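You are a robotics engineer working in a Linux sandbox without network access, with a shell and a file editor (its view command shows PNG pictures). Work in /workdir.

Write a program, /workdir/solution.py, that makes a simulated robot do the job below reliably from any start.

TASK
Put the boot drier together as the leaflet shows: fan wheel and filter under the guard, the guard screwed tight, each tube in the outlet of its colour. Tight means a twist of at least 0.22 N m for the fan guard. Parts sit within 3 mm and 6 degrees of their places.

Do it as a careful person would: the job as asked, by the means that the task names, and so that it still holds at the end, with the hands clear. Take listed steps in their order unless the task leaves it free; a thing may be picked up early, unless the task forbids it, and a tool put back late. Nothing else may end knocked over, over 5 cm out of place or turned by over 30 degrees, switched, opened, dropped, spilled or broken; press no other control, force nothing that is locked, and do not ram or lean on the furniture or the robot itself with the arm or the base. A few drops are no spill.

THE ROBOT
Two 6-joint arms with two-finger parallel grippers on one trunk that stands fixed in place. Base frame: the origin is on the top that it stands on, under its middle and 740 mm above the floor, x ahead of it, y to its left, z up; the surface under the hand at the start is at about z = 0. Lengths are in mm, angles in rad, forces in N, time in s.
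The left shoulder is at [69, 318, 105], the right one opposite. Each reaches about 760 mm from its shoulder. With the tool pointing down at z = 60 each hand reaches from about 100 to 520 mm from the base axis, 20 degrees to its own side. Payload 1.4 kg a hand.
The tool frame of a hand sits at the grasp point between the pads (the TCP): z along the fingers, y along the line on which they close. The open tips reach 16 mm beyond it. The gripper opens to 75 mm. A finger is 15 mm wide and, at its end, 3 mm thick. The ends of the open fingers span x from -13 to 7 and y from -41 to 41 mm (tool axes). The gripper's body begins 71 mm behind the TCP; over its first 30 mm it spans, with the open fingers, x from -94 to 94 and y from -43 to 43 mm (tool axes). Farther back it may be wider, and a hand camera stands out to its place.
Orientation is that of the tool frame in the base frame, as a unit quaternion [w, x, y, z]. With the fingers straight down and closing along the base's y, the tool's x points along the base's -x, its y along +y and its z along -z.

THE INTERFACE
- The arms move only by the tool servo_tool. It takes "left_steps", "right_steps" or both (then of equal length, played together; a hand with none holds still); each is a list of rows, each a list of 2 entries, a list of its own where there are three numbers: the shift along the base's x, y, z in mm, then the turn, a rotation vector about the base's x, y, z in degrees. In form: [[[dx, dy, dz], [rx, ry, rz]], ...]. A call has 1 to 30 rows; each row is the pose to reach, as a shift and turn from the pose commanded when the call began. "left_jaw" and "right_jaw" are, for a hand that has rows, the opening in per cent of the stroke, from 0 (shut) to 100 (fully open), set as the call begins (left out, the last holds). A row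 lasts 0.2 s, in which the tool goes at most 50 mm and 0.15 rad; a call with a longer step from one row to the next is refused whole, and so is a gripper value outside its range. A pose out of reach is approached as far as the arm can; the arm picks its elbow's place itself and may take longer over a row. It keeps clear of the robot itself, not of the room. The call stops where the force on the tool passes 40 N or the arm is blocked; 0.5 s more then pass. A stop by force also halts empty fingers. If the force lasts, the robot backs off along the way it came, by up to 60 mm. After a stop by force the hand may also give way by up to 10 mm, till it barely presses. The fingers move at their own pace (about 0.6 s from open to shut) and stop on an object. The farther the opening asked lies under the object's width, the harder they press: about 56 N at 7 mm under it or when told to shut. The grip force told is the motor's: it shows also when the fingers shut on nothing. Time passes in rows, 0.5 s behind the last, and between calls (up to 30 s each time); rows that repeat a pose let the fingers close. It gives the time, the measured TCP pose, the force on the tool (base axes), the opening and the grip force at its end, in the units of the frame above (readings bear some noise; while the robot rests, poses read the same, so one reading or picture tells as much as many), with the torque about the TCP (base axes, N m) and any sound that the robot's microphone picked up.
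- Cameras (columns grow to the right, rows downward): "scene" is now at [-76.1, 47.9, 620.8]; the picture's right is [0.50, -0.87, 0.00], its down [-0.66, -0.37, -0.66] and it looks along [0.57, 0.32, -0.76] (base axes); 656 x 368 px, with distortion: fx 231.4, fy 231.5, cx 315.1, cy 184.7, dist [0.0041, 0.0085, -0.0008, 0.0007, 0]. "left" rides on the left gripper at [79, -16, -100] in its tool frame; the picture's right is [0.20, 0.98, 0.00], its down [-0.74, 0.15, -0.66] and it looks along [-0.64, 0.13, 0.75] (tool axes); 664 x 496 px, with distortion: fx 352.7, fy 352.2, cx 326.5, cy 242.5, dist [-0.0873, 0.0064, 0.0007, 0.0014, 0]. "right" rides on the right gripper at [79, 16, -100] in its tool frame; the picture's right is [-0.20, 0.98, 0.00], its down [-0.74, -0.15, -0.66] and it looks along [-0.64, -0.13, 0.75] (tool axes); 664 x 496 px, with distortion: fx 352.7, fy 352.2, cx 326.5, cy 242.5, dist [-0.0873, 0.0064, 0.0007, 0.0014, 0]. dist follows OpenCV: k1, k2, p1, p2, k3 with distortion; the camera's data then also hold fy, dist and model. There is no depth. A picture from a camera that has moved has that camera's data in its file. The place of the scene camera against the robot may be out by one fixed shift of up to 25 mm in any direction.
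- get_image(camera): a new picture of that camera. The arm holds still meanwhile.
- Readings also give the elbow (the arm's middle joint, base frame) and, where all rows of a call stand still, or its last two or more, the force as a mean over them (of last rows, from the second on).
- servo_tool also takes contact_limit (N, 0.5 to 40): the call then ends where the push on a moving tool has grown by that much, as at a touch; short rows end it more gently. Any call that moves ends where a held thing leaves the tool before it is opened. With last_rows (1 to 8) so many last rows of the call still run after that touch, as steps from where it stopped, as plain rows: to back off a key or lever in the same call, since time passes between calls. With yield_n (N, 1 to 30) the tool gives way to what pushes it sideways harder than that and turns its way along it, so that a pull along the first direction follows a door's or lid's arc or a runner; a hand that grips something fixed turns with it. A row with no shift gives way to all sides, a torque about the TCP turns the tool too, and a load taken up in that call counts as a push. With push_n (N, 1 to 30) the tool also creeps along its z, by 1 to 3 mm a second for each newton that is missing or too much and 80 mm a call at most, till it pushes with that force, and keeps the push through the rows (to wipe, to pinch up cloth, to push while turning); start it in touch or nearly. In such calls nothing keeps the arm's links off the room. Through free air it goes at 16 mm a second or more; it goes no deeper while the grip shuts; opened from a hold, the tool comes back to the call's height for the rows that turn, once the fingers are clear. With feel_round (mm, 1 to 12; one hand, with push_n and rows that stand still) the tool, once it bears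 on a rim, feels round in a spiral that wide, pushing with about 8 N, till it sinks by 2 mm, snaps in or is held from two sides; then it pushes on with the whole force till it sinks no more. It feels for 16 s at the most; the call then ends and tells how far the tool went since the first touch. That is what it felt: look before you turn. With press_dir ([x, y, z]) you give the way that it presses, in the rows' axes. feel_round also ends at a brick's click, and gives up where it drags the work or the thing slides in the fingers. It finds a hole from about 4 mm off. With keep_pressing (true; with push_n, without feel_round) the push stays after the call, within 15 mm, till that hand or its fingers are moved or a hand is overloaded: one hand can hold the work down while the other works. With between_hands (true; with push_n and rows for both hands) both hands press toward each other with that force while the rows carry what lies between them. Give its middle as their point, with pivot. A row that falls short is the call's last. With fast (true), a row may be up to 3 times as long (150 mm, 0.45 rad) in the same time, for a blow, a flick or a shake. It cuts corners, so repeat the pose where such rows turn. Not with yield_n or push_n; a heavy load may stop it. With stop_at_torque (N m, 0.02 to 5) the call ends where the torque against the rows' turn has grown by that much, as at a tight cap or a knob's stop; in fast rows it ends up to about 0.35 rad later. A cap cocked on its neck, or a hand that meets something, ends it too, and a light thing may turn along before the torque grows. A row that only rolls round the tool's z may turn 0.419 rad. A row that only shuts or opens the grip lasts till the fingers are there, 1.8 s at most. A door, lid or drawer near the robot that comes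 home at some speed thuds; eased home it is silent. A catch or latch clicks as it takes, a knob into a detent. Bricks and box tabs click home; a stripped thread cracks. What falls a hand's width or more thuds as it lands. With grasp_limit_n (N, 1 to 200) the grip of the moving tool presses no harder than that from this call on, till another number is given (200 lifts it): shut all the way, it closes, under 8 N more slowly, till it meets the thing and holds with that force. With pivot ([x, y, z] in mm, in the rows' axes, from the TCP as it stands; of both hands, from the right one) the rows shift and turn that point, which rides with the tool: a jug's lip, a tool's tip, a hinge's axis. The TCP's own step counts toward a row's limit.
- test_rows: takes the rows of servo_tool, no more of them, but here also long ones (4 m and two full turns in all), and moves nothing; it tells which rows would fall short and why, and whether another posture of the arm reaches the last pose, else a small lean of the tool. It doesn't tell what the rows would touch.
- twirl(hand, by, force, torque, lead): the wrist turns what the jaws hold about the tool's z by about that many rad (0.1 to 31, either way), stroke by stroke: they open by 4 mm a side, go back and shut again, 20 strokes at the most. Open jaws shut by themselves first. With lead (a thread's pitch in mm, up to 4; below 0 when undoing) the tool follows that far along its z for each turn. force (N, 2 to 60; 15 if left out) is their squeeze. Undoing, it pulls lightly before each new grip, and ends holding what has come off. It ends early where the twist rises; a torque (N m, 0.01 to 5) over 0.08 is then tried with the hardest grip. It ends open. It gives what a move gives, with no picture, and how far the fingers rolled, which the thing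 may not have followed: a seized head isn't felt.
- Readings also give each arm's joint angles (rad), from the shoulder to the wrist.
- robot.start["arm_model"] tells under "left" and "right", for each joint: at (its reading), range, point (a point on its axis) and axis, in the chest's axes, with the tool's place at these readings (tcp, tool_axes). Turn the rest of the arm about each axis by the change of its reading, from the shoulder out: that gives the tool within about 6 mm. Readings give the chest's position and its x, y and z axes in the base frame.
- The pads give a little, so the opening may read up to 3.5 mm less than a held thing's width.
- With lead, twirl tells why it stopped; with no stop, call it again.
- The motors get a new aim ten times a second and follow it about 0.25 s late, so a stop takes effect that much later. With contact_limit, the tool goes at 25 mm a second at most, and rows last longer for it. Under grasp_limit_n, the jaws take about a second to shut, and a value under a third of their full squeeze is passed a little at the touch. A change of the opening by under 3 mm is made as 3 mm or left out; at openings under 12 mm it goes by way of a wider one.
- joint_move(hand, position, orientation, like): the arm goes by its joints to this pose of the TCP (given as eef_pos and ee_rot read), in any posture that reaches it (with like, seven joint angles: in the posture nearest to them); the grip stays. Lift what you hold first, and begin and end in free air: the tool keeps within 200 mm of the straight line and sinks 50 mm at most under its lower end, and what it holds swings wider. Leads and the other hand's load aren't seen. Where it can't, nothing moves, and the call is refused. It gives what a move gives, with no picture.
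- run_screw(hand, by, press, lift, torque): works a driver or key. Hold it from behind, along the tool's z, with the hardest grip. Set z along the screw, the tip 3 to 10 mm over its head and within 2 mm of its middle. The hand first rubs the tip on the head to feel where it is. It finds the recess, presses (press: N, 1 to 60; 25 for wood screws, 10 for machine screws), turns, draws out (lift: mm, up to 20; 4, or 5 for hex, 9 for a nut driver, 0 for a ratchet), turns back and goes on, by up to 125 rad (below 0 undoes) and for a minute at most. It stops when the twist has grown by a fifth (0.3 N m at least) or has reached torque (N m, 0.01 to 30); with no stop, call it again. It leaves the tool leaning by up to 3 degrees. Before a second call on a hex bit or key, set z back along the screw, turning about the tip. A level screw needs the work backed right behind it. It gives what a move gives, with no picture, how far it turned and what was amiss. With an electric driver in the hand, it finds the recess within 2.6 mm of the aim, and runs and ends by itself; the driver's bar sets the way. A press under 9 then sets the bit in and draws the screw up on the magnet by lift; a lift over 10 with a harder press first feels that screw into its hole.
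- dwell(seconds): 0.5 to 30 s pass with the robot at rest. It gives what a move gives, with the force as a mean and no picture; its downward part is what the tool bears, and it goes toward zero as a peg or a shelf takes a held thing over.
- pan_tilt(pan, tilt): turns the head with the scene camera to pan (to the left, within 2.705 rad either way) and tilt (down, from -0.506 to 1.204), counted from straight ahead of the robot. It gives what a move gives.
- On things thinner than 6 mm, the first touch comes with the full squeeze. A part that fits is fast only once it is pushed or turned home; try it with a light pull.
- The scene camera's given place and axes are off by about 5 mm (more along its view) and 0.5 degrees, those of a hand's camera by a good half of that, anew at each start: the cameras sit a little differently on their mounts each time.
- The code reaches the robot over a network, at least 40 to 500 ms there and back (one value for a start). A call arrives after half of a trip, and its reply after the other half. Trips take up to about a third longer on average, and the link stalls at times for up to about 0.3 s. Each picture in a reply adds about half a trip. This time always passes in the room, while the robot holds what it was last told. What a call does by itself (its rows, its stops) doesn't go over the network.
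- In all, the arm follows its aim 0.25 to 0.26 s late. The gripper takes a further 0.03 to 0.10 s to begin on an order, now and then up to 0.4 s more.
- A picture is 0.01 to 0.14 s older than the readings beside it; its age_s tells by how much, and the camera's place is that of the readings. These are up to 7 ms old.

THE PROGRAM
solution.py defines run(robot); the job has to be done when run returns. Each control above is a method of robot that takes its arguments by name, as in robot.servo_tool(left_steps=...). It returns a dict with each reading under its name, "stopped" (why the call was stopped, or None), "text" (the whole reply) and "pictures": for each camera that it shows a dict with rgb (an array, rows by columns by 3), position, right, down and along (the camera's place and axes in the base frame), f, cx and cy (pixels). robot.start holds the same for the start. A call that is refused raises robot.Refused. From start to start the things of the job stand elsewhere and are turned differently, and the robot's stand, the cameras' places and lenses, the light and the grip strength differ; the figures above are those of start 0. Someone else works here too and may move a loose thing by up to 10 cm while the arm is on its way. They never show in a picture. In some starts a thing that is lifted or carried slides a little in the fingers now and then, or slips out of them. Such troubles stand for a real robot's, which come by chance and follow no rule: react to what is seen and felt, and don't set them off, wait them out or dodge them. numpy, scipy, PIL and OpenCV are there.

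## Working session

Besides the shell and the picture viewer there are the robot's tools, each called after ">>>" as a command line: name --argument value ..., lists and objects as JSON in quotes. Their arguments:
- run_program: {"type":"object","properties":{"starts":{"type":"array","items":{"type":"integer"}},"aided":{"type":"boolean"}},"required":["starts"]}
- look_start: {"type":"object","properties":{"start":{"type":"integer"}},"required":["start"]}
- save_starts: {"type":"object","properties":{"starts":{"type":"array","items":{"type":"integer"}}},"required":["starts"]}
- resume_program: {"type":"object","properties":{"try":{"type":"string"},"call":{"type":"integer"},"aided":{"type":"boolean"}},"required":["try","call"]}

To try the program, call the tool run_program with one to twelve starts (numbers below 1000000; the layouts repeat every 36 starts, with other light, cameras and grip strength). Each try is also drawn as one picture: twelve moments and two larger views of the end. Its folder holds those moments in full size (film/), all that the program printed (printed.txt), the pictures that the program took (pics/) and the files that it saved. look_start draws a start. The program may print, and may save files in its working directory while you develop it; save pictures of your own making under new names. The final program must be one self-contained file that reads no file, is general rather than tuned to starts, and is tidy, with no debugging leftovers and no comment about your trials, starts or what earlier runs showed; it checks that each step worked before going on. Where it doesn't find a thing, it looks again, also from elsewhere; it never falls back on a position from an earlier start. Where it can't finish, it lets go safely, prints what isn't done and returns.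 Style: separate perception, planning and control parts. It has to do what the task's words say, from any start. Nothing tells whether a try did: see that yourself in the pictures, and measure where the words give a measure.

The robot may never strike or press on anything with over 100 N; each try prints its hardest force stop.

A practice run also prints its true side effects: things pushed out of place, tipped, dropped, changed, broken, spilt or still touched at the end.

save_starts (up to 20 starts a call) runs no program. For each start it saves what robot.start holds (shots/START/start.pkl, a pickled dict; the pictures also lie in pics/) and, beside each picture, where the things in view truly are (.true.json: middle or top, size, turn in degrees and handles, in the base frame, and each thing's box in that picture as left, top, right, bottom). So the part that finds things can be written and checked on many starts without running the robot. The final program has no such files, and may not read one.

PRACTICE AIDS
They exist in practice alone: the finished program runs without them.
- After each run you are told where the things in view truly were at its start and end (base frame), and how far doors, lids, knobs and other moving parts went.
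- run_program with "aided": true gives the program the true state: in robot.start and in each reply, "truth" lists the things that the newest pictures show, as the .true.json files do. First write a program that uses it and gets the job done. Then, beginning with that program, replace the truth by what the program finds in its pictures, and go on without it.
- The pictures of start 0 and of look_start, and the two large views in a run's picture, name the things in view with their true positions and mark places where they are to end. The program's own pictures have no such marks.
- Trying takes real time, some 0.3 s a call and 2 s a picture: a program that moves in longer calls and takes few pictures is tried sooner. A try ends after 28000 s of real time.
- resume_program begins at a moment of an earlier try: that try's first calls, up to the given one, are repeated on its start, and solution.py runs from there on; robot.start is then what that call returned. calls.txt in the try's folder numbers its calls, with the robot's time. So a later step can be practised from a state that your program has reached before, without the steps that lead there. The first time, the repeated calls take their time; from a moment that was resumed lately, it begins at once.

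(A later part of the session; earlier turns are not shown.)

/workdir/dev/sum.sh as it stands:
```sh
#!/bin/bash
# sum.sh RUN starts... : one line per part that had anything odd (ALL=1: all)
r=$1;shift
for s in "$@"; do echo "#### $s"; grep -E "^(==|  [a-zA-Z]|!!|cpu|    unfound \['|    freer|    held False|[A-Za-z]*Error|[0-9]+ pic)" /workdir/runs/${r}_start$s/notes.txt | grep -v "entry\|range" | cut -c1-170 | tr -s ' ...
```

>>> run_program --starts '[77,81,86,87,88,89,90,91,92,95,100,157]' --aided true

```text
start 77: the program ran to its end; ended at 804 s after 456 calls; force stops 0; side effects: none; picture: runs/024_start77/film.png
truly, at the start (base frame, mm): fan wheel middle [393.0, 391.0, 10.0], turned -141.0 degrees; air filter middle [343.0, 347.0, 6.0], turned -133.0 degrees; charcoal pot middle [489.0, 425.0, 15.0], turned -141.0 degrees; charcoal pot middle [263.0, 197.0, 15.0], turned -126.0 degrees; glove tube middle [633.0, 449.0, 45.0], turned -113.0 degrees; glove nozzle middle [180.0, 72.0, 42.0], turned -144.0 degrees; boot tube middle [707.0, 418.0, 60.0], turned -113.0 degrees; boot nozzle middle [228.0, 8.0, 37.0], turned -144.0 degrees; boot tube middle [679.0, 354.0, 60.0], turned -113.0 degrees; boot nozzle middle [171.0, -34.0, 37.0], turned -144.0 degrees; glove tube middle [606.0, 385.0, 45.0], turned -113.0 degrees; glove nozzle middle [124.0, 31.0, 42.0], turned -144.0 degrees; fan guard middle [261.0, 284.0, 10.0], turned -146.0 degrees; leaflet middle [573.0, 36.0, 133.0], turned -135.0 degrees; nozzle holder middle [176.0, 19.0, 11.0], turned -144.0 degrees
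truly, at the end (base frame, mm): air filter middle [431.0, 234.0, 72.0], turned -149.0 degrees; charcoal pot middle [332.0, 180.0, 60.0], turned -133.0 degrees; charcoal pot middle [485.0, 333.0, 60.0], turned -113.0 degrees; glove tube middle [351.0, 117.0, 80.0], turned -170.0 degrees; glove nozzle middle [549.0, 314.0, 135.0], turned -76.0 degrees; boot tube middle [395.0, 161.0, 95.0], turned -145.0 degrees; boot nozzle middle [396.0, 161.0, 160.0], turned -105.0 degrees; boot tube middle [504.0, 270.0, 95.0], turned -107.0 degrees; boot nozzle middle [505.0, 270.0, 160.0], turned -46.0 degrees; glove tube middle [549.0, 314.0, 80.0], turned -116.0 degrees; glove nozzle middle [351.0, 117.0, 135.0], turned -105.0 degrees; fan guard middle [432.0, 233.0, 71.0], turned -173.0 degrees; blower base middle [432.0, 233.0, 35.0], turned -135.0 degrees; leaflet middle [573.0, 36.0, 133.0], turned -135.0 degrees; nozzle holder middle [176.0, 20.0, 11.0], turned -144.0 degrees
calls 457 mishaps {'charcoal pot is not where it was': 1}

start 81: the program ran to its end; ended at 784 s after 447 calls; force stops 0; side effects: none; picture: runs/024_start81/film.png
truly, at the start (base frame, mm): fan wheel middle [398.0, 394.0, 10.0], turned -111.0 degrees; air filter middle [338.0, 335.0, 6.0], turned -112.0 degrees; charcoal pot middle [350.0, 461.0, 15.0], turned -159.0 degrees; charcoal pot middle [272.0, 71.0, 15.0], turned -154.0 degrees; glove tube middle [573.0, 532.0, 45.0], turned -112.0 degrees; glove nozzle middle [128.0, 113.0, 42.0], turned -132.0 degrees; boot tube middle [647.0, 503.0, 60.0], turned -112.0 degrees; boot nozzle middle [187.0, 59.0, 37.0], turned -132.0 degrees; boot tube middle [622.0, 438.0, 60.0], turned -112.0 degrees; boot nozzle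 middle [140.0, 7.0, 37.0], turned -132.0 degrees; glove tube middle [547.0, 467.0, 45.0], turned -112.0 degrees; glove nozzle middle [81.0, 61.0, 42.0], turned -132.0 degrees; fan guard middle [264.0, 264.0, 10.0], turned -127.0 degrees; leaflet middle [584.0, -34.0, 133.0], turned -141.0 degrees
truly, at the end (base frame, mm): air filter middle [432.0, 233.0, 72.0], turned -131.0 degrees; charcoal pot middle [332.0, 180.0, 60.0], turned 140.0 degrees; charcoal pot middle [485.0, 333.0, 60.0], turned -103.0 degrees; glove tube middle [350.0, 117.0, 80.0], turned -170.0 degrees; glove nozzle middle [350.0, 117.0, 135.0], turned -95.0 degrees; boot tube middle [396.0, 161.0, 95.0], turned -156.0 degrees; boot nozzle middle [395.0, 161.0, 160.0], turned -95.0 degrees; boot tube middle [504.0, 270.0, 95.0], turned -135.0 degrees; boot nozzle middle [505.0, 270.0, 160.0], turned -46.0 degrees; glove tube middle [549.0, 314.0, 80.0], turned -126.0 degrees; glove nozzle middle [549.0, 314.0, 135.0], turned -45.0 degrees; fan guard middle [432.0, 233.0, 71.0], turned -133.0 degrees; leaflet middle [584.0, -34.0, 133.0], turned -141.0 degrees; blower base middle [432.0, 233.0, 35.0], turned -135.0 degrees; nozzle holder middle [133.0, 60.0, 11.0], turned -132.0 degrees
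calls 448 mishaps {}

start 86: the program ran to its end; ended at 757 s after 437 calls; force stops 0; side effects: none; picture: runs/024_start86/film.png
truly, at the start (base frame, mm): fan wheel middle [390.0, 404.0, 10.0], turned -153.0 degrees; air filter middle [346.0, 324.0, 6.0], turned -140.0 degrees; charcoal pot middle [343.0, 447.0, 15.0], turned -140.0 degrees; charcoal pot middle [240.0, 352.0, 15.0], turned -167.0 degrees; glove tube middle [650.0, 572.0, 45.0], turned -159.0 degrees; glove nozzle middle [196.0, 55.0, 42.0], turned -117.0 degrees; boot tube middle [678.0, 497.0, 60.0], turned -159.0 degrees; boot nozzle middle [268.0, 19.0, 37.0], turned -117.0 degrees; boot tube middle [613.0, 473.0, 60.0], turned -159.0 degrees; boot nozzle middle [236.0, -44.0, 37.0], turned -117.0 degrees; glove tube middle [584.0, 547.0, 45.0], turned -159.0 degrees; glove nozzle middle [165.0, -8.0, 42.0], turned -117.0 degrees; fan guard middle [272.0, 272.0, 10.0], turned -133.0 degrees; leaflet middle [534.0, -16.0, 133.0], turned -126.0 degrees; nozzle holder middle [216.0, 5.0, 11.0], turned -117.0 degrees
truly, at the end (base frame, mm): air filter middle [432.0, 233.0, 72.0], turned -154.0 degrees; charcoal pot middle [485.0, 333.0, 60.0], turned -163.0 degrees; charcoal pot middle [331.0, 181.0, 60.0], turned 152.0 degrees; glove tube middle [350.0, 117.0, 80.0], turned 154.0 degrees; glove nozzle middle [550.0, 314.0, 135.0], turned -56.0 degrees; boot tube middle [395.0, 161.0, 95.0], turned 153.0 degrees; boot nozzle middle [504.0, 270.0, 160.0], turned -53.0 degrees; boot tube middle [504.0, 270.0, 95.0], turned 176.0 degrees; boot nozzle middle [395.0, 161.0, 160.0], turned -75.0 degrees; glove tube middle [550.0, 314.0, 80.0], turned -172.0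 degrees; glove nozzle middle [351.0, 117.0, 135.0], turned -85.0 degrees; fan guard middle [431.0, 233.0, 71.0], turned -144.0 degrees; leaflet middle [534.0, -16.0, 133.0], turned -126.0 degrees; blower base middle [431.0, 233.0, 35.0], turned -135.0 degrees; nozzle holder middle [216.0, 5.0, 11.0], turned -117.0 degrees
calls 438 mishaps {}

start 87: the program ran to its end; ended at 756 s after 448 calls; force stops 0; side effects: none; picture: runs/024_start87/film.png
truly, at the start (base frame, mm): fan wheel middle [313.0, 365.0, 10.0], turned -116.0 degrees; air filter middle [353.0, 302.0, 6.0], turned -132.0 degrees; charcoal pot middle [504.0, 432.0, 15.0], turned -141.0 degrees; charcoal pot middle [213.0, 331.0, 15.0], turned -169.0 degrees; glove tube middle [551.0, 605.0, 45.0], turned -137.0 degrees; glove nozzle middle [220.0, 87.0, 42.0], turned -143.0 degrees; boot tube middle [606.0, 546.0, 60.0], turned -137.0 degrees; boot nozzle middle [268.0, 23.0, 37.0], turned -143.0 degrees; boot tube middle [555.0, 498.0, 60.0], turned -137.0 degrees; boot nozzle middle [212.0, -19.0, 37.0], turned -143.0 degrees; glove tube middle [500.0, 557.0, 45.0], turned -137.0 degrees; glove nozzle middle [164.0, 45.0, 42.0], turned -143.0 degrees; fan guard middle [279.0, 262.0, 10.0], turned -149.0 degrees; leaflet middle [571.0, -96.0, 133.0], turned -133.0 degrees; nozzle holder middle [216.0, 34.0, 11.0], turned -143.0 degrees; tube board middle [553.0, 551.0, 11.0], turned -137.0 degrees
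truly, at the end (base frame, mm): air filter middle [432.0, 233.0, 72.0], turned -126.0 degrees; charcoal pot middle [485.0, 333.0, 60.0], turned 176.0 degrees; charcoal pot middle [332.0, 180.0, 60.0], turned 135.0 degrees; glove tube middle [350.0, 117.0, 80.0], turned 154.0 degrees; glove nozzle middle [350.0, 117.0, 135.0], turned -125.0 degrees; boot tube middle [395.0, 161.0, 95.0], turned 175.0 degrees; boot nozzle middle [505.0, 270.0, 160.0], turned -94.0 degrees; boot tube middle [505.0, 269.0, 95.0], turned -164.0 degrees; boot nozzle middle [395.0, 161.0, 160.0], turned -105.0 degrees; glove tube middle [549.0, 313.0, 80.0], turned -172.0 degrees; glove nozzle middle [549.0, 313.0, 135.0], turned -75.0 degrees; fan guard middle [432.0, 233.0, 71.0], turned -158.0 degrees; blower base middle [432.0, 233.0, 35.0], turned -135.0 degrees; leaflet middle [571.0, -96.0, 133.0], turned -133.0 degrees; nozzle holder middle [216.0, 35.0, 11.0], turned -143.0 degrees
calls 449 mishaps {}

start 88: the program ran to its end; ended at 773 s after 441 calls; force stops 0; side effects: none; picture: runs/024_start88/film.png
truly, at the start (base frame, mm): fan wheel middle [451.0, 405.0, 10.0], turned -149.0 degrees; air filter middle [323.0, 354.0, 6.0], turned -109.0 degrees; charcoal pot middle [369.0, 420.0, 15.0], turned -134.0 degrees; charcoal pot middle [276.0, 83.0, 15.0], turned -134.0 degrees; glove tube middle [604.0, 556.0, 45.0], turned -168.0 degrees; glove nozzle middle [104.0, 164.0, 42.0], turned -142.0 degrees; boot tube middle [620.0, 478.0, 60.0], turned -168.0 degrees; boot nozzle middle [153.0, 101.0, 37.0], turned -142.0 degrees; boot tube middle [552.0, 463.0, 60.0], turned -168.0 degrees; boot nozzle middle [97.0, 58.0, 37.0], turned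 -142.0 degrees; glove tube middle [535.0, 542.0, 45.0], turned -168.0 degrees; glove nozzle middle [48.0, 121.0, 42.0], turned -142.0 degrees; fan guard middle [260.0, 249.0, 10.0], turned -150.0 degrees; leaflet middle [645.0, 38.0, 133.0], turned -152.0 degrees; tube board middle [578.0, 510.0, 11.0], turned -168.0 degrees
truly, at the end (base frame, mm): air filter middle [432.0, 234.0, 72.0], turned -128.0 degrees; charcoal pot middle [485.0, 333.0, 60.0], turned -152.0 degrees; charcoal pot middle [332.0, 181.0, 60.0], turned -118.0 degrees; glove tube middle [351.0, 116.0, 80.0], turned 125.0 degrees; glove nozzle middle [351.0, 117.0, 135.0], turned -25.0 degrees; boot tube middle [395.0, 161.0, 95.0], turned 145.0 degrees; boot nozzle middle [396.0, 161.0, 160.0], turned -105.0 degrees; boot tube middle [505.0, 269.0, 95.0], turned 164.0 degrees; boot nozzle middle [504.0, 270.0, 160.0], turned -45.0 degrees; glove tube middle [549.0, 314.0, 80.0], turned 164.0 degrees; glove nozzle middle [549.0, 314.0, 135.0], turned -115.0 degrees; fan guard middle [432.0, 233.0, 71.0], turned -151.0 degrees; blower base middle [432.0, 233.0, 35.0], turned -135.0 degrees; leaflet middle [645.0, 38.0, 133.0], turned -152.0 degrees; nozzle holder middle [101.0, 111.0, 11.0], turned -142.0 degrees
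calls 442 mishaps {}

start 89: the program ran to its end; ended at 741 s after 442 calls; force stops 0; side effects: none; picture: runs/024_start89/film.png
truly, at the start (base frame, mm): fan wheel middle [414.0, 378.0, 10.0], turned -107.0 degrees; air filter middle [324.0, 356.0, 6.0], turned -123.0 degrees; charcoal pot middle [333.0, 449.0, 15.0], turned -95.0 degrees; charcoal pot middle [192.0, 183.0, 15.0], turned -118.0 degrees; glove tube middle [644.0, 585.0, 45.0], turned -167.0 degrees; glove nozzle middle [141.0, 111.0, 42.0], turned -135.0 degrees; boot tube middle [662.0, 507.0, 60.0], turned -167.0 degrees; boot nozzle middle [198.0, 55.0, 37.0], turned -135.0 degrees; boot tube middle [594.0, 491.0, 60.0], turned -167.0 degrees; boot nozzle middle [149.0, 5.0, 37.0], turned -135.0 degrees; glove tube middle [576.0, 569.0, 45.0], turned -167.0 degrees; glove nozzle middle [92.0, 61.0, 42.0], turned -135.0 degrees; fan guard middle [302.0, 258.0, 10.0], turned -130.0 degrees; leaflet middle [571.0, -81.0, 133.0], turned -128.0 degrees; nozzle holder middle [145.0, 58.0, 11.0], turned -135.0 degrees
truly, at the end (base frame, mm): air filter middle [432.0, 233.0, 72.0], turned -145.0 degrees; charcoal pot middle [484.0, 333.0, 60.0], turned -118.0 degrees; charcoal pot middle [332.0, 181.0, 60.0], turned -102.0 degrees; glove tube middle [351.0, 117.0, 80.0], turned 146.0 degrees; glove nozzle middle [351.0, 117.0, 135.0], turned -105.0 degrees; boot tube middle [395.0, 161.0, 95.0], turned 148.0 degrees; boot nozzle middle [396.0, 161.0, 160.0], turned -95.0 degrees; boot tube middle [504.0, 270.0, 95.0], turned 165.0 degrees; boot nozzle middle [504.0, 270.0, 160.0], turned -45.0 degrees; glove tube middle [549.0, 314.0, 80.0], turned 178.0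 degrees; glove nozzle middle [549.0, 315.0, 135.0], turned -46.0 degrees; fan guard middle [431.0, 234.0, 71.0], turned -111.0 degrees; blower base middle [431.0, 234.0, 35.0], turned -135.0 degrees; leaflet middle [571.0, -81.0, 133.0], turned -128.0 degrees; nozzle holder middle [145.0, 58.0, 11.0], turned -135.0 degrees
calls 443 mishaps {}

start 90: the program ran to its end; ended at 756 s after 461 calls; force stops 0; side effects: none; picture: runs/024_start90/film.png
truly, at the start (base frame, mm): fan wheel middle [321.0, 386.0, 10.0], turned -122.0 degrees; air filter middle [342.0, 295.0, 6.0], turned -133.0 degrees; charcoal pot middle [429.0, 442.0, 15.0], turned -131.0 degrees; charcoal pot middle [254.0, 196.0, 15.0], turned -130.0 degrees; glove tube middle [525.0, 587.0, 45.0], turned -107.0 degrees; glove nozzle middle [111.0, 178.0, 42.0], turned -141.0 degrees; boot tube middle [602.0, 563.0, 60.0], turned -107.0 degrees; boot nozzle middle [162.0, 116.0, 37.0], turned -141.0 degrees; boot nozzle middle [107.0, 72.0, 37.0], turned -141.0 degrees; glove tube middle [505.0, 520.0, 45.0], turned -107.0 degrees; glove nozzle middle [57.0, 134.0, 42.0], turned -141.0 degrees; fan guard middle [238.0, 285.0, 10.0], turned -157.0 degrees; blower base middle [431.0, 233.0, 35.0], turned -135.0 degrees; tube board middle [553.0, 542.0, 11.0], turned -107.0 degrees; leaflet middle [610.0, 9.0, 133.0], turned -155.0 degrees; nozzle holder middle [109.0, 125.0, 11.0], turned -141.0 degrees
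truly, at the end (base frame, mm): air filter middle [432.0, 233.0, 72.0], turned -134.0 degrees; charcoal pot middle [484.0, 333.0, 60.0], turned -144.0 degrees; charcoal pot middle [332.0, 181.0, 60.0], turned -125.0 degrees; glove tube middle [351.0, 117.0, 80.0], turned -171.0 degrees; glove nozzle middle [351.0, 116.0, 135.0], turned 154.0 degrees; boot tube middle [395.0, 161.0, 95.0], turned -155.0 degrees; boot nozzle middle [395.0, 161.0, 160.0], turned -125.0 degrees; boot tube middle [505.0, 270.0, 95.0], turned -135.0 degrees; boot nozzle middle [505.0, 270.0, 160.0], turned -46.0 degrees; glove tube middle [549.0, 313.0, 80.0], turned -136.0 degrees; glove nozzle middle [550.0, 313.0, 135.0], turned -126.0 degrees; fan guard middle [432.0, 233.0, 71.0], turned 169.0 degrees; blower base middle [432.0, 233.0, 35.0], turned -135.0 degrees; leaflet middle [610.0, 9.0, 133.0], turned -155.0 degrees; nozzle holder middle [109.0, 125.0, 11.0], turned -141.0 degrees
calls 462 mishaps {'fingers missed the glove nozzle': 1}

start 91: the program ran to its end; ended at 705 s after 439 calls; force stops 0; side effects: none; picture: runs/024_start91/film.png
truly, at the start (base frame, mm): fan wheel middle [425.0, 424.0, 10.0], turned -133.0 degrees; air filter middle [328.0, 329.0, 6.0], turned -100.0 degrees; charcoal pot middle [323.0, 463.0, 15.0], turned -125.0 degrees; charcoal pot middle [187.0, 204.0, 15.0], turned -154.0 degrees; glove tube middle [569.0, 535.0, 45.0], turned -139.0 degrees; glove nozzle middle [171.0, 113.0, 42.0], turned -140.0 degrees; boot tube middle [621.0, 474.0, 60.0], turned -139.0 degrees; boot nozzle middle [222.0, 52.0, 37.0], turned -140.0 degrees; boot tube middle [568.0, 429.0, 60.0], turned -139.0 degrees; boot nozzle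 middle [169.0, 6.0, 37.0], turned -140.0 degrees; glove tube middle [516.0, 490.0, 45.0], turned -139.0 degrees; glove nozzle middle [117.0, 68.0, 42.0], turned -140.0 degrees; fan guard middle [239.0, 280.0, 10.0], turned -121.0 degrees; tube board middle [569.0, 482.0, 11.0], turned -139.0 degrees; leaflet middle [607.0, 68.0, 133.0], turned -122.0 degrees; nozzle holder middle [170.0, 60.0, 11.0], turned -140.0 degrees
truly, at the end (base frame, mm): air filter middle [432.0, 233.0, 72.0], turned -112.0 degrees; charcoal pot middle [484.0, 333.0, 60.0], turned -150.0 degrees; charcoal pot middle [332.0, 181.0, 60.0], turned -162.0 degrees; glove tube middle [350.0, 116.0, 80.0], turned 153.0 degrees; glove nozzle middle [350.0, 116.0, 135.0], turned -115.0 degrees; boot tube middle [395.0, 161.0, 95.0], turned 175.0 degrees; boot nozzle middle [395.0, 161.0, 160.0], turned -105.0 degrees; boot tube middle [503.0, 270.0, 95.0], turned -171.0 degrees; boot nozzle middle [504.0, 270.0, 160.0], turned -55.0 degrees; glove tube middle [549.0, 314.0, 80.0], turned -155.0 degrees; glove nozzle middle [548.0, 314.0, 135.0], turned -55.0 degrees; fan guard middle [431.0, 234.0, 71.0], turned -151.0 degrees; blower base middle [431.0, 234.0, 35.0], turned -135.0 degrees; nozzle holder middle [169.0, 60.0, 11.0], turned -140.0 degrees; leaflet middle [607.0, 68.0, 133.0], turned -122.0 degrees
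calls 440 mishaps {}

start 92: the program ran to its end; ended at 840 s after 444 calls; force stops 0; side effects: none; picture: runs/024_start92/film.png
truly, at the start (base frame, mm): fan wheel middle [397.0, 410.0, 10.0], turned -151.0 degrees; air filter middle [342.0, 349.0, 6.0], turned -126.0 degrees; charcoal pot middle [506.0, 454.0, 15.0], turned -125.0 degrees; charcoal pot middle [178.0, 210.0, 15.0], turned -136.0 degrees; glove tube middle [631.0, 519.0, 45.0], turned -123.0 degrees; glove nozzle middle [203.0, 73.0, 42.0], turned -117.0 degrees; boot tube middle [698.0, 475.0, 60.0], turned -123.0 degrees; boot nozzle middle [274.0, 37.0, 37.0], turned -117.0 degrees; boot tube middle [660.0, 416.0, 60.0], turned -123.0 degrees; boot nozzle middle [243.0, -26.0, 37.0], turned -117.0 degrees; glove tube middle [593.0, 460.0, 45.0], turned -123.0 degrees; glove nozzle middle [171.0, 10.0, 42.0], turned -117.0 degrees; fan guard middle [262.0, 261.0, 10.0], turned -157.0 degrees; blower base middle [431.0, 233.0, 35.0], turned -135.0 degrees; leaflet middle [534.0, 19.0, 133.0], turned -139.0 degrees; tube board middle [646.0, 467.0, 11.0], turned -123.0 degrees
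truly, at the end (base frame, mm): air filter middle [432.0, 233.0, 72.0], turned -145.0 degrees; charcoal pot middle [485.0, 333.0, 60.0], turned -133.0 degrees; charcoal pot middle [332.0, 180.0, 60.0], turned -146.0 degrees; glove tube middle [351.0, 117.0, 80.0], turned -171.0 degrees; glove nozzle middle [549.0, 315.0, 135.0], turned -55.0 degrees; boot tube middle [396.0, 160.0, 95.0], turned -171.0 degrees; boot nozzle middle [396.0, 161.0, 160.0], turned -95.0 degrees; boot tube middle [505.0, 270.0, 95.0], turned -135.0 degrees; boot nozzle middle [505.0, 270.0, 160.0], turned -45.0 degrees; glove tube middle [549.0, 314.0, 80.0], turned -150.0 degrees; glove nozzle middle [351.0, 117.0, 135.0], turned -85.0 degrees; fan guard middle [432.0, 233.0, 71.0], turned -171.0 degrees; blower base middle [432.0, 233.0, 35.0], turned -135.0 degrees; leaflet middle [534.0, 19.0, 133.0], turned -139.0 degrees; nozzle holder middle [223.0, 24.0, 11.0], turned -117.0 degrees
calls 445 mishaps {}

start 95: the program ran to its end; ended at 873 s after 464 calls; force stops 0; side effects: none; picture: runs/024_start95/film.png
truly, at the start (base frame, mm): fan wheel middle [447.0, 350.0, 10.0], turned -137.0 degrees; air filter middle [389.0, 300.0, 6.0], turned -122.0 degrees; charcoal pot middle [464.0, 422.0, 15.0], turned -130.0 degrees; charcoal pot middle [252.0, 111.0, 15.0], turned -107.0 degrees; glove tube middle [626.0, 502.0, 45.0], turned -118.0 degrees; glove nozzle middle [169.0, 58.0, 42.0], turned -142.0 degrees; boot tube middle [696.0, 464.0, 60.0], turned -118.0 degrees; boot nozzle middle [219.0, -5.0, 37.0], turned -142.0 degrees; boot tube middle [664.0, 402.0, 60.0], turned -118.0 degrees; boot nozzle middle [164.0, -48.0, 37.0], turned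 -142.0 degrees; glove tube middle [593.0, 440.0, 45.0], turned -118.0 degrees; glove nozzle middle [114.0, 15.0, 42.0], turned -142.0 degrees; fan guard middle [278.0, 239.0, 10.0], turned -155.0 degrees; blower base middle [467.0, 198.0, 35.0], turned -135.0 degrees; tube board middle [645.0, 452.0, 11.0], turned -118.0 degrees; leaflet middle [712.0, 116.0, 133.0], turned -132.0 degrees
truly, at the end (base frame, mm): air filter middle [468.0, 198.0, 72.0], turned -142.0 degrees; charcoal pot middle [367.0, 145.0, 60.0], turned -171.0 degrees; charcoal pot middle [520.0, 298.0, 60.0], turned -58.0 degrees; glove tube middle [386.0, 81.0, 80.0], turned -171.0 degrees; glove nozzle middle [385.0, 81.0, 135.0], turned -115.0 degrees; boot tube middle [431.0, 126.0, 95.0], turned -156.0 degrees; boot nozzle middle [540.0, 235.0, 160.0], turned -65.0 degrees; boot tube middle [540.0, 235.0, 95.0], turned -135.0 degrees; boot nozzle middle [431.0, 126.0, 160.0], turned -95.0 degrees; glove tube middle [584.0, 279.0, 80.0], turned -135.0 degrees; glove nozzle middle [585.0, 279.0, 135.0], turned -56.0 degrees; fan guard middle [467.0, 198.0, 71.0], turned -160.0 degrees; blower base middle [467.0, 198.0, 35.0], turned -135.0 degrees; nozzle holder middle [167.0, 5.0, 11.0], turned -142.0 degrees
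calls 465 mishaps {'fan wheel is not where it was': 1}

start 100: the program ran to its end; ended at 729 s after 447 calls; force stops 0; side effects: none; picture: runs/024_start100/film.png
truly, at the start (base frame, mm): fan wheel middle [436.0, 417.0, 10.0], turned -166.0 degrees; air filter middle [322.0, 353.0, 6.0], turned -136.0 degrees; charcoal pot middle [403.0, 482.0, 15.0], turned -134.0 degrees; charcoal pot middle [204.0, 225.0, 15.0], turned -153.0 degrees; glove tube middle [691.0, 453.0, 45.0], turned -172.0 degrees; glove nozzle middle [203.0, 42.0, 42.0], turned -108.0 degrees; boot tube middle [701.0, 373.0, 60.0], turned -172.0 degrees; boot nozzle middle [279.0, 17.0, 37.0], turned -108.0 degrees; boot tube middle [632.0, 364.0, 60.0], turned -172.0 degrees; boot nozzle middle [257.0, -49.0, 37.0], turned -108.0 degrees; glove tube middle [621.0, 443.0, 45.0], turned -172.0 degrees; glove nozzle middle [181.0, -25.0, 42.0], turned -108.0 degrees; fan guard middle [262.0, 290.0, 10.0], turned -151.0 degrees; nozzle holder middle [230.0, -4.0, 11.0], turned -108.0 degrees
truly, at the end (base frame, mm): air filter middle [432.0, 233.0, 72.0], turned -164.0 degrees; charcoal pot middle [484.0, 333.0, 60.0], turned -154.0 degrees; charcoal pot middle [332.0, 181.0, 60.0], turned -167.0 degrees; glove tube middle [351.0, 116.0, 80.0], turned 145.0 degrees; glove nozzle middle [351.0, 117.0, 135.0], turned -85.0 degrees; boot tube middle [395.0, 161.0, 95.0], turned 175.0 degrees; boot nozzle middle [395.0, 161.0, 160.0], turned -85.0 degrees; boot tube middle [505.0, 270.0, 95.0], turned 165.0 degrees; boot nozzle middle [505.0, 270.0, 160.0], turned -55.0 degrees; glove tube middle [549.0, 314.0, 80.0], turned 175.0 degrees; glove nozzle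 middle [549.0, 314.0, 135.0], turned -36.0 degrees; fan guard middle [432.0, 233.0, 71.0], turned -171.0 degrees; blower base middle [432.0, 233.0, 35.0], turned -135.0 degrees; nozzle holder middle [230.0, -3.0, 11.0], turned -108.0 degrees
calls 448 mishaps {}

start 157: the program ran to its end; ended at 748 s after 453 calls; force stops 0; side effects: none; picture: runs/024_start157/film.png
truly, at the start (base frame, mm): fan wheel middle [402.0, 382.0, 10.0], turned -159.0 degrees; air filter middle [370.0, 280.0, 6.0], turned -131.0 degrees; charcoal pot middle [567.0, 403.0, 15.0], turned -146.0 degrees; charcoal pot middle [296.0, 307.0, 15.0], turned -163.0 degrees; glove tube middle [774.0, 444.0, 45.0], turned -155.0 degrees; glove nozzle middle [148.0, 81.0, 42.0], turned -123.0 degrees; boot tube middle [808.0, 371.0, 60.0], turned -155.0 degrees; boot nozzle middle [215.0, 37.0, 37.0], turned -123.0 degrees; boot tube middle [744.0, 342.0, 60.0], turned -155.0 degrees; boot nozzle middle [176.0, -21.0, 37.0], turned -123.0 degrees; glove tube middle [710.0, 414.0, 45.0], turned -155.0 degrees; glove nozzle middle [109.0, 23.0, 42.0], turned -123.0 degrees; fan guard middle [293.0, 217.0, 10.0], turned -128.0 degrees; nozzle holder middle [162.0, 30.0, 11.0], turned -123.0 degrees; leaflet middle [701.0, 31.0, 133.0], turned -137.0 degrees
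truly, at the end (base frame, mm): air filter middle [467.0, 198.0, 72.0], turned -144.0 degrees; charcoal pot middle [520.0, 298.0, 60.0], turned -156.0 degrees; charcoal pot middle [367.0, 145.0, 60.0], turned 170.0 degrees; glove tube middle [385.0, 81.0, 80.0], turned 153.0 degrees; glove nozzle middle [385.0, 81.0, 135.0], turned -85.0 degrees; boot tube middle [430.0, 125.0, 95.0], turned 175.0 degrees; boot nozzle middle [430.0, 126.0, 160.0], turned -85.0 degrees; boot tube middle [540.0, 234.0, 95.0], turned -144.0 degrees; boot nozzle middle [540.0, 235.0, 160.0], turned -45.0 degrees; glove tube middle [583.0, 279.0, 80.0], turned -171.0 degrees; glove nozzle middle [583.0, 280.0, 135.0], turned -45.0 degrees; fan guard middle [467.0, 198.0, 71.0], turned -133.0 degrees; blower base middle [467.0, 198.0, 35.0], turned -135.0 degrees; nozzle holder middle [162.0, 30.0, 11.0], turned -123.0 degrees; leaflet middle [701.0, 31.0, 133.0], turned -137.0 degrees
calls 454 mishaps {}
```

```bash
cd /workdir && dev/sum.sh 024 77 81 86 87 88 89 90 91 92 95 100 157 | grep -v bearings | cut -c1-420; grep -il "crack" runs/02*/notes.txt; grep -hoiE "(sound|heard)[^/]*" runs/02[1-4]*/notes.txt | sort | uniq -c
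```

```text
#### 77
@73== fan guard cost 1.31 tilt 10.00 h 18.39; sw 5.44; pr 4.09 T2.7 1; pr 3.76 T2.7 1; placed [-0.4 0.1 1.2] 0.91 T0.7 0; wound 12.91 [0.0, 0.35, 0.75, 0.66] 0.13; tightened True [-0.1 -0. -4.8] 0.52 T-5.3 0;
@177== charcoal pot cost 0.81 tilt 20.00 h 30.58;@180!! MISHAP the charcoal pot is not where it was; found [284.6 269.6 0.4] [0. -0. 1.];
#### 81
@71== fan guard cost 1.27 tilt 10.00 h 18.39; sw 3.85; pr 3.90 T2.6 0; pr 3.62 T2.6 1; placed [-0.5 0.3 0.9] 0.90 T0.6 0; wound 13.01 [0.46, 0.54, 0.59, 0.73] 0.14; tightened True [-0.2 0. -4.7] 0.51 T-5.4 0;
#### 86
@75== fan guard cost 1.26 tilt 10.00 h 18.39; sw 4.47; pr 1.66 T0.8 0; placed [-0.6 0.5 0.9] 0.93 T0.8 0; wound 12.91 [0.06, 0.17, 0.56, 0.67] 0.13; tightened True [-0.2 -0. -4.6] 0.26 T-5.2 0;
#### 87
@71== fan guard cost 1.23 tilt 10.00 h 18.39; sw 4.22; pr 4.14 T2.7 1; pr 4.03 T2.7 1; placed [-0.6 0.5 0.9] 1.04 T0.7 0; wound 12.84 [0.45, 0.5, 0.6, 0.65] 0.13; tightened True [0.1 0.2 -7.8] 2.65 T-5.2 0;
@176== charcoal pot cost 1.00 tilt 15.00 h 30.76;@188 freer True 0 0;@190 freer False 0 0; sw 2.53; pr 2.54 T0.3 0; pr 2.25 T0.3 0; placed [-1.1 -0.2 1.6] 0.49 T0.3 0;
@205== charcoal pot cost 0.93 tilt 0.00 h 31.00; sw 3.62; pr 3.11 T0.3 0; pr 3.00 T0.3 0;@230 freer True 3.27 3.51;@232 freer False 3.23 3.52; placed [-0.1 0.6 0.9] 0.37 T0.3 0;
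#### 88
@72== fan guard cost 1.36 tilt 10.00 h 18.39; sw 1.56; pr 1.90 T0.6 0; placed [-0.6 0.2 1.1] 0.96 T0.6 0; wound 12.91 [0.11, 0.23, 0.6, 0.86] 0.13; tightened True [-0.2 0. -4.8] 0.83 T-5.4 0;
#### 89
@75== fan guard cost 1.46 tilt 10.00 h 18.39;@87 held False [0. 0. 0.] [0. 0. 0.]; sw 2.86; pr 1.66 T0.7 0; placed [-0.6 0.3 1.3] 1.01 T0.7 0; wound 12.91 [0.06, 0.22, 0.63, 0.68] 0.11; tightened True [-0.2 0. -4.6] 0.86 T-5.3 0;
#### 90
@73== fan guard cost 1.40 tilt 10.00 h 18.39; sw 3.88; pr 3.63 T2.7 1; pr 1.38 T0.7 0; placed [-0.3 0.1 1.1] 0.81 T0.7 0; wound 12.91 [0.07, 0.24, 0.83, 0.8] 0.12; tightened True [-0.1 -0.1 -4.6] 0.82 T-5.3 0;
@346== glove nozzle cost 1.52 tilt 20.00 h 42.58;@354!! MISHAP the fingers missed the glove nozzle;
@416== boot nozzle cost 0.40 tilt 25.00 h 49.44;@432 freer True 5.37 5.96;@434 freer False 5.36 5.96; sw 5.07; pr 0.37 T-1.  1; placed [-0.2 -0.4 0.2] 0.49 T-1.  0;cpu 61.21;
#### 91
@74== fan guard cost 1.33 tilt 5.00 h 18.47; sw 2.83; pr 1.31 T0.6 0; placed [-0.5 0.1 1.1] 1.05 T0.6 0; wound 12.91 [0.08, 0.27, 0.86, 0.87] 0.14; tightened True [-0.1 0. -7.5] 2.46 T-5.4 0;
#### 92
@49== air filter cost 1.40 tilt 10.00 h 20.83; sw 1.85; STIRRED 1.83 T1.2 1; pr 1.90 T1.2 1; placed [0.3 0.2 0.5] 0.17 T0.2 0;
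@73== fan guard cost 1.27 tilt 10.00 h 18.39; sw 3.80; pr 3.86 T3.6 0; pr 1.49 T0.6 0; placed [-0.5 0.3 1. ] 0.92 T0.6 0; wound 13.05 [0.19, 0.34, 0.88, 0.87] 0.11; tightened True [-0.2 0.1 -4.8] 1.13 T-5.4 0;
#### 95
@25== fan wheel cost 0.49 tilt 20.00 h 26.84;@28!! MISHAP the fan wheel is not where it was; found [496.3 389.1 -0.4] [-0. 0. 1.];
@94== fan guard cost 1.27 tilt 10.00 h 18.39; sw 4.63; pr 4.65 T3.7 0; pr 4.28 T2.7 0; placed [-0.6 0.5 0.8] 0.90 T0.7 0; wound 12.84 [0.48, 0.51, 0.81, 0.71] 0.14; tightened True [0. 0.1 -6.2] 2.14 T-5.3 0;
@248== glove tube cost 0.27 tilt 30.00 h 53.46; sw 5.54; pr 1.09 T0.3 0;@274 freer True 5.26 5.46; placed [0.8 -0.4 0.7] 0.25 T0.3 0;
#### 100
@25== fan wheel cost 0.51 tilt 20.00 h 26.84; sw 15.23; STIRRED 8.76 T9.2 0; pr -0.41 T0.2 0; placed [-0.4 -0. -0.7] 0.48 T0.2 0;
@74== fan guard cost 1.26 tilt 10.00 h 18.39; sw 4.70; pr 4.48 T3.6 0; pr 4.06 T2.6 0; placed [-0.4 0.4 1. ] 0.82 T0.6 0; wound 13.05 [0.29, 0.31, 0.55, 0.77] 0.14; tightened True [-0.1 0.1 -4.7] 2.05 T-5.4 0;
@276== boot tube cost 0.44 tilt 40.00 h 68.06;@291 held False [0. 0. 0.] [0. 0. 0.]; sw 6.30; pr 1.21 T0.2 0; placed [0.3 -0.1 1.4] 0.10 T0.2 0;
@302== boot tube cost 0.82 tilt 55.00 h 67.29;@309 freer True 0 0.99;@311 freer False 0 1.00; sw 10.17; pr 1.40 T0.2 0; placed [0.1 -0.4 1.7] 0.22 T0.2 0;
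#### 157
@72== fan guard cost 1.26 tilt 10.00 h 18.39; sw 1.42; pr 1.17 T0.5 0; placed [-0.5 0.2 1.2] 0.77 T0.5 0; wound 12.79 [0.16, 0.46, 0.67, 0.55] 0.16; tightened True [-0.2 0.1 -4.8] 0.87 T-5.4 0;
@248== glove tube cost 1.32 tilt 65.00 h 51.69;@264 freer True 0.58 1.00;@266 freer False 0.59 1.00; sw 7.88; pr 1.03 T0.1 1; placed [0.6 -0.6 -1.5] 2.48 T0.1 0;
@281== boot tube cost 0.89 tilt 60.00 h 67.00;@288 freer True 1.00 1.94;@290 freer False 1.00 1.99; sw 7.21; pr 0.57 T0.1 1; placed [-0.1 -0.4 1.1] 0.67 T0.1 0;
```

View /workdir/runs/024_start90/film.png

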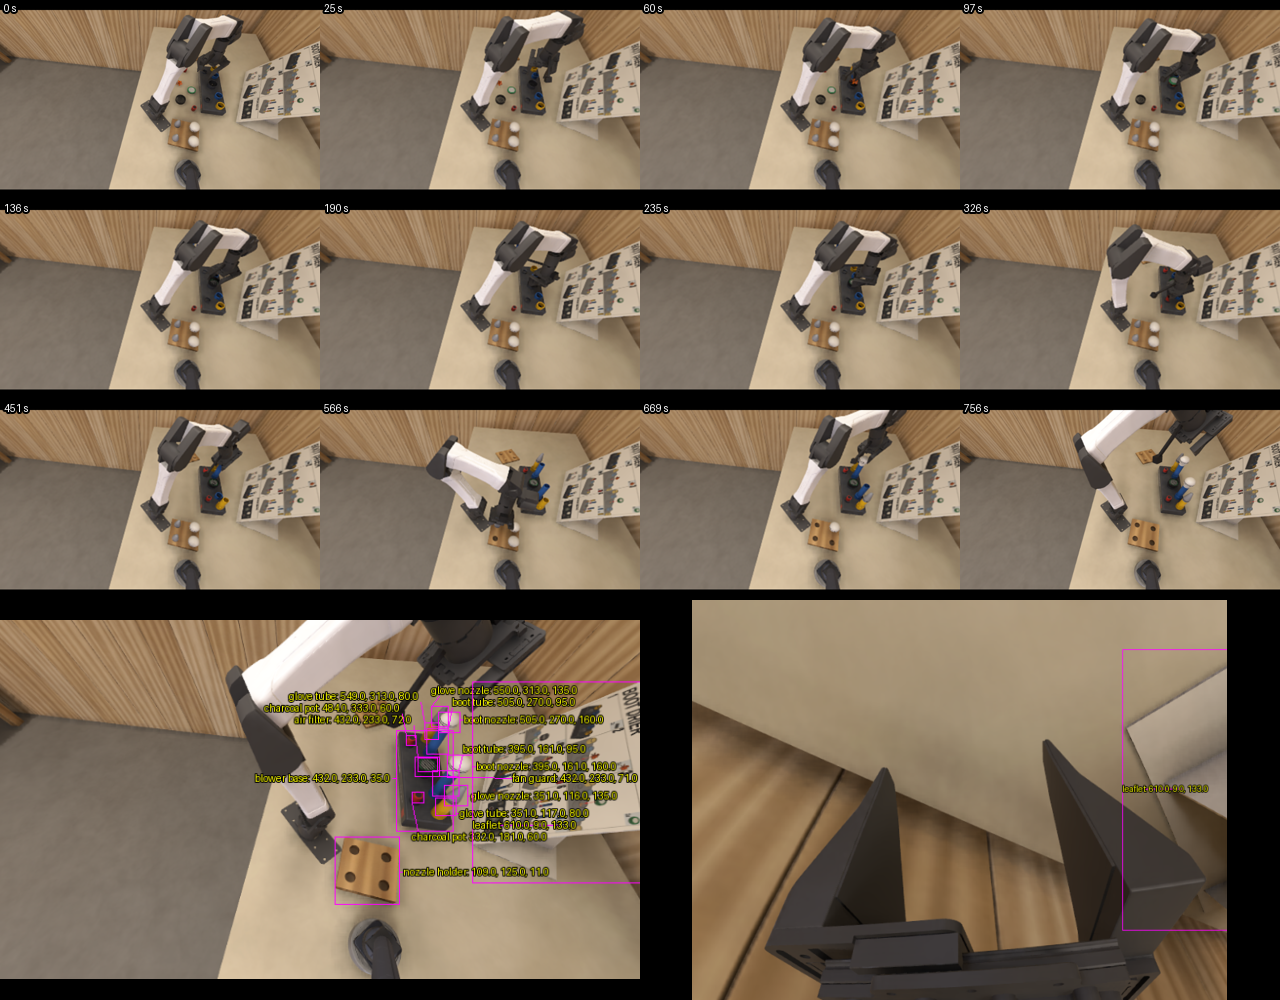

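```bash
cd /workdir && cat > dev/n.sh <<'E'
#!/bin/bash
# n.sh RUN from to
awk -v a=$2 -v b=$3 '/^[0-9]+ /{n=$1} n>=a&&n<=b' /workdir/runs/$1/notes.txt | sed "s/grasp_limit_n/gl/;s/left_//;s/right_//" | cut -c1-${W:-200}
E
chmod +x dev/n.sh; dev/n.sh 024_start90 347 356; echo; dev/n.sh 024_start157 260 272; echo;  dev/n.sh 024_start157 284 294; echo; dev/n.sh 024_start100 283 292;dev/n.sh 024_start100 305 313
```

```text
347 servo 28r [-192.  -114.6    0.6] {'jaw': 66.67} t 555.30 p [326.8, 192.8, 181.2] F [-1.1, 2.1, -1.3] Tz 0.05 w 50.40 g 0.10 
348 servo 27r [-195.7   15.5  -91.4] {'jaw': 66.67} t 561.20 p [130.8, 207.7, 91.3] F [0.6, 0.3, 0.6] Tz -0.02 w 50.40 g 0.00 
350 pic left
    cam [ 0.1 -0.3 -0.3] [0.  0.4 0. ] glno:1.7 bono:1.7
351 servo 1r [ -1.8  -0.6 -13.8]  t 563.50 p [128.1, 206.9, 77.7] F [0.8, -1.2, 1.4] Tz 0.01 w 50.40 g 0.10 
352 servo 2r [ -4.5  -3.7 -27.4] {'contact_limit': 20} t 564.30 p [126.5, 206.4, 71.5] F [1.0, 0.6, 0.8] Tz 0.00 w 50.40 g 0.00 left hand out of reach, approached as far as the arm can: row 1 (row 1: 
354 pic left
    cam [0.  0.1 0.1] [ 0.   0.1 -0. ] glno:1.7 bono:1.7
355 servo 2r [ -3.1  -3.2 -22.4]  t 566.50 p [126.5, 206.4, 71.5] F [1.2, -0.5, 0.8] Tz -0.01 w 50.40 g 0.10 left hand out of reach, approached as far as the arm can: row 1 (row 1: the arm would meet 
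356 servo 5r [ -2.6  -2.5 -15.5]  t 567.20 p [126.5, 206.4, 71.4] F [1.0, 0.5, 1.7] Tz -0.02 w 50.40 g 0.10 left hand out of reach, approached as far as the arm can: row 1 (row 1: the arm would meet t

260 servo 3r [0.3 0.5 0.9]  t 398.90 p [766.0, 453.7, 98.7] F [-3.1, -1.3, -0.1] Tz -0.04 w 47.70 g 0.00 
261 servo 1r [0. 0. 0.] {'gl': 40, 'jaw': 0.0} t 400.30 p [766.4, 455.3, 100.3] F [-11.9, -3.3, 0.0] Tz 0.02 w 28.80 g 37.50 
262 servo 24r [ 0.7 -1.7 25.1]  t 405.70 p [766.0, 454.5, 124.4] F [-4.2, -1.0, -0.5] Tz 0.00 w 28.80 g 37.80 
264 pic left
    slack 1 [0.83, 0.93]
    slack 4 [0.81, 1.0]
    slack 10 [0.82, 0.99]
    held True [-2.8 -0.1  3.5] [-5.2 -4.4 -1.9]
    freer True 0.58 1.00
266 pic left
    slack 1 [0.77, 0.97]
    slack 4 [0.81, 0.98]
    slack 10 [0.95, 0.97]
    held True [0.3 0.1 1.4] [3.7 2.8 1.7]
    freer False 0.59 1.00
    cam [-9.7  0.4 -3. ] [ 0.2 -0.1 -1. ] botu:1.8
267 servo 22r [-151.8 -248.9  133.1]  t 414.60 p [615.1, 208.1, 248.5] F [-4.3, 2.0, -3.4] Tz 0.04 w 28.80 g 37.90 
268 servo 22r [-234.  -131.5  -92. ]  t 419.70 p [379.6, 75.6, 164.7] F [0.2, 0.3, 1.5] Tz 0.00 w 28.80 g 37.00 
270 pic left
    slack 1 [0.97, 0.94]
    held True [ 0.4 -0.1 -0.7] [-0.3  1.1 -0.5]
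    cam [ 1.  -0.8  1.2] [-0.   0.6 -0.1] blba:2.2 fagu:2.0 chpo:1.8[-1.5  0.9  0.7]
271 servo 2r [-12.9  -0.4  -6.5]  t 422.40 p [368.9, 76.0, 155.9] F [-0.9, -0.2, -1.6] Tz 0.07 w 28.80 g 37.70 
272 servo 3r [-0.7 -1.   1.9]  t 423.70 p [367.9, 74.6, 155.7] F [2.2, 0.4, 0.3] Tz -0.01 w 28.80 g 37.80 

284 pic left
    cam [ 0.7  0.4 -0.7] [ 0.1  0.1 -0.1] botu:1.8[-2.5  0.3 -0. ] botu:1.8[-2.2 -0.5  0. ]
285 servo 1r [ 4.2 -2.8 -4.9]  t 450.20 p [714.3, 356.6, 130.9] F [1.7, -0.3, 1.7] Tz -0.05 w 47.90 g 0.10 
286 servo 2r [ 17.5  -4.8 -20.9] {'contact_limit': 20} t 451.90 p [732.8, 352.6, 118.2] F [-4.0, -0.8, -0.9] Tz -0.03 w 47.90 g 0.00 
288 pic left
    freer True 1.00 1.94
290 pic left
    freer False 1.00 1.99
    cam [-0.4  2.3  2.4] [0.2 0.4 0.3] botu:1.8 botu:1.8
291 servo 1r [-0.  -3.  -1.6]  t 456.10 p [733.6, 350.3, 117.6] F [-0.1, 0.5, -0.1] Tz -0.04 w 47.90 g 0.10 
292 servo 3r [-1.  -1.5 -4.8]  t 457.30 p [732.0, 348.7, 103.8] F [2.5, 1.1, -0.1] Tz 0.00 w 47.90 g 0.00 
293 servo 3r [ 0.1 -0.4  3.3]  t 458.50 p [731.6, 348.7, 104.3] F [1.4, -0.4, -0.5] Tz -0.02 w 47.90 g 0.00 
294 servo 3r [ 0.3 -0.4  3. ]  t 459.70 p [731.4, 347.3, 105.3] F [-0.2, 1.1, 0.4] Tz -0.02 w 47.90 g 0.00 

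283 pic left
    cam [0. 0. 0.] [0. 0. 0.] 
284 servo 3r [ 0.9  1.1 -0.8]  t 453.90 p [627.5, 362.5, 79.0] F [-2.7, 0.2, -0.7] Tz 0.00 w 48.20 g 0.10 
285 servo 3r [0.9 0.9 0.8]  t 455.00 p [630.4, 364.0, 80.5] F [-5.6, -1.6, -1.7] Tz -0.02 w 48.20 g 0.10 
286 servo 3r [-0.8 -0.1  0. ]  t 456.20 p [630.1, 364.6, 79.1] F [0.5, -0.3, 0.4] Tz 0.02 w 48.20 g 0.10 
287 servo 3r [-0.7 -0.4  0.7]  t 457.40 p [630.1, 364.4, 79.1] F [1.8, 0.5, 0.9] Tz -0.02 w 48.20 g 0.10 
288 servo 1r [0. 0. 0.] {'gl': 40, 'jaw': 0.0} t 459.00 p [628.5, 364.7, 77.9] F [-0.6, -0.7, 0.3] Tz 0.04 w 28.70 g 37.20 
289 servo 4r [-0.6 -0.6 20.6]  t 460.50 p [626.8, 365.0, 98.7] F [-9.8, -0.9, -3.2] Tz 0.00 w 28.70 g 36.90 
291 pic left
    slack 1 [0.48, 0.33]
    slack 4 [0.48, 0.3]
    slack 10 [0.47, 0.28]
    held False [0. 0. 0.] [0. 0. 0.]
    cam [-0.   0.2 -0.2] [-0.  -0.1 -0. ] gltu:1.5
292 servo 18r [-120.   -95.3   38.3]  t 466.50 p [507.9, 271.5, 134.4] F [4.3, -0.5, 1.8] Tz -0.01 w 28.70 g 37.30 
305 pic left
    cam [ 0.2 -0.   0.3] [-0.1  0.  -0. ] botu:1.8
306 servo 1r [  6.5  -0.7 -11.2]  t 489.90 p [681.7, 377.5, 100.2] F [-9.3, -3.0, -2.4] Tz -0.04 w 49.20 g 0.00 
307 servo 2r [ 16.3  -3.6 -22.2] {'contact_limit': 20} t 491.60 p [696.4, 377.3, 80.6] F [-3.4, -0.5, 0.2] Tz 0.01 w 49.20 g 0.10 
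309 pic left
    freer True 0 0.99
311 pic left
    freer False 0 1.00
    cam [-0.1  3.   1.7] [0.  0.8 0. ] botu:1.8
312 servo 1r [ 0.  -3.   0.1]  t 495.30 p [699.4, 373.4, 79.5] F [6.3, 1.0, 0.7] Tz -0.03 w 49.20 g 0.00 
313 servo 3r [-0.5 -1.   0.9]  t 496.50 p [698.8, 372.6, 77.5] F [2.1, 0.3, -0.3] Tz 0.00 w 49.20 g 0.10 
```

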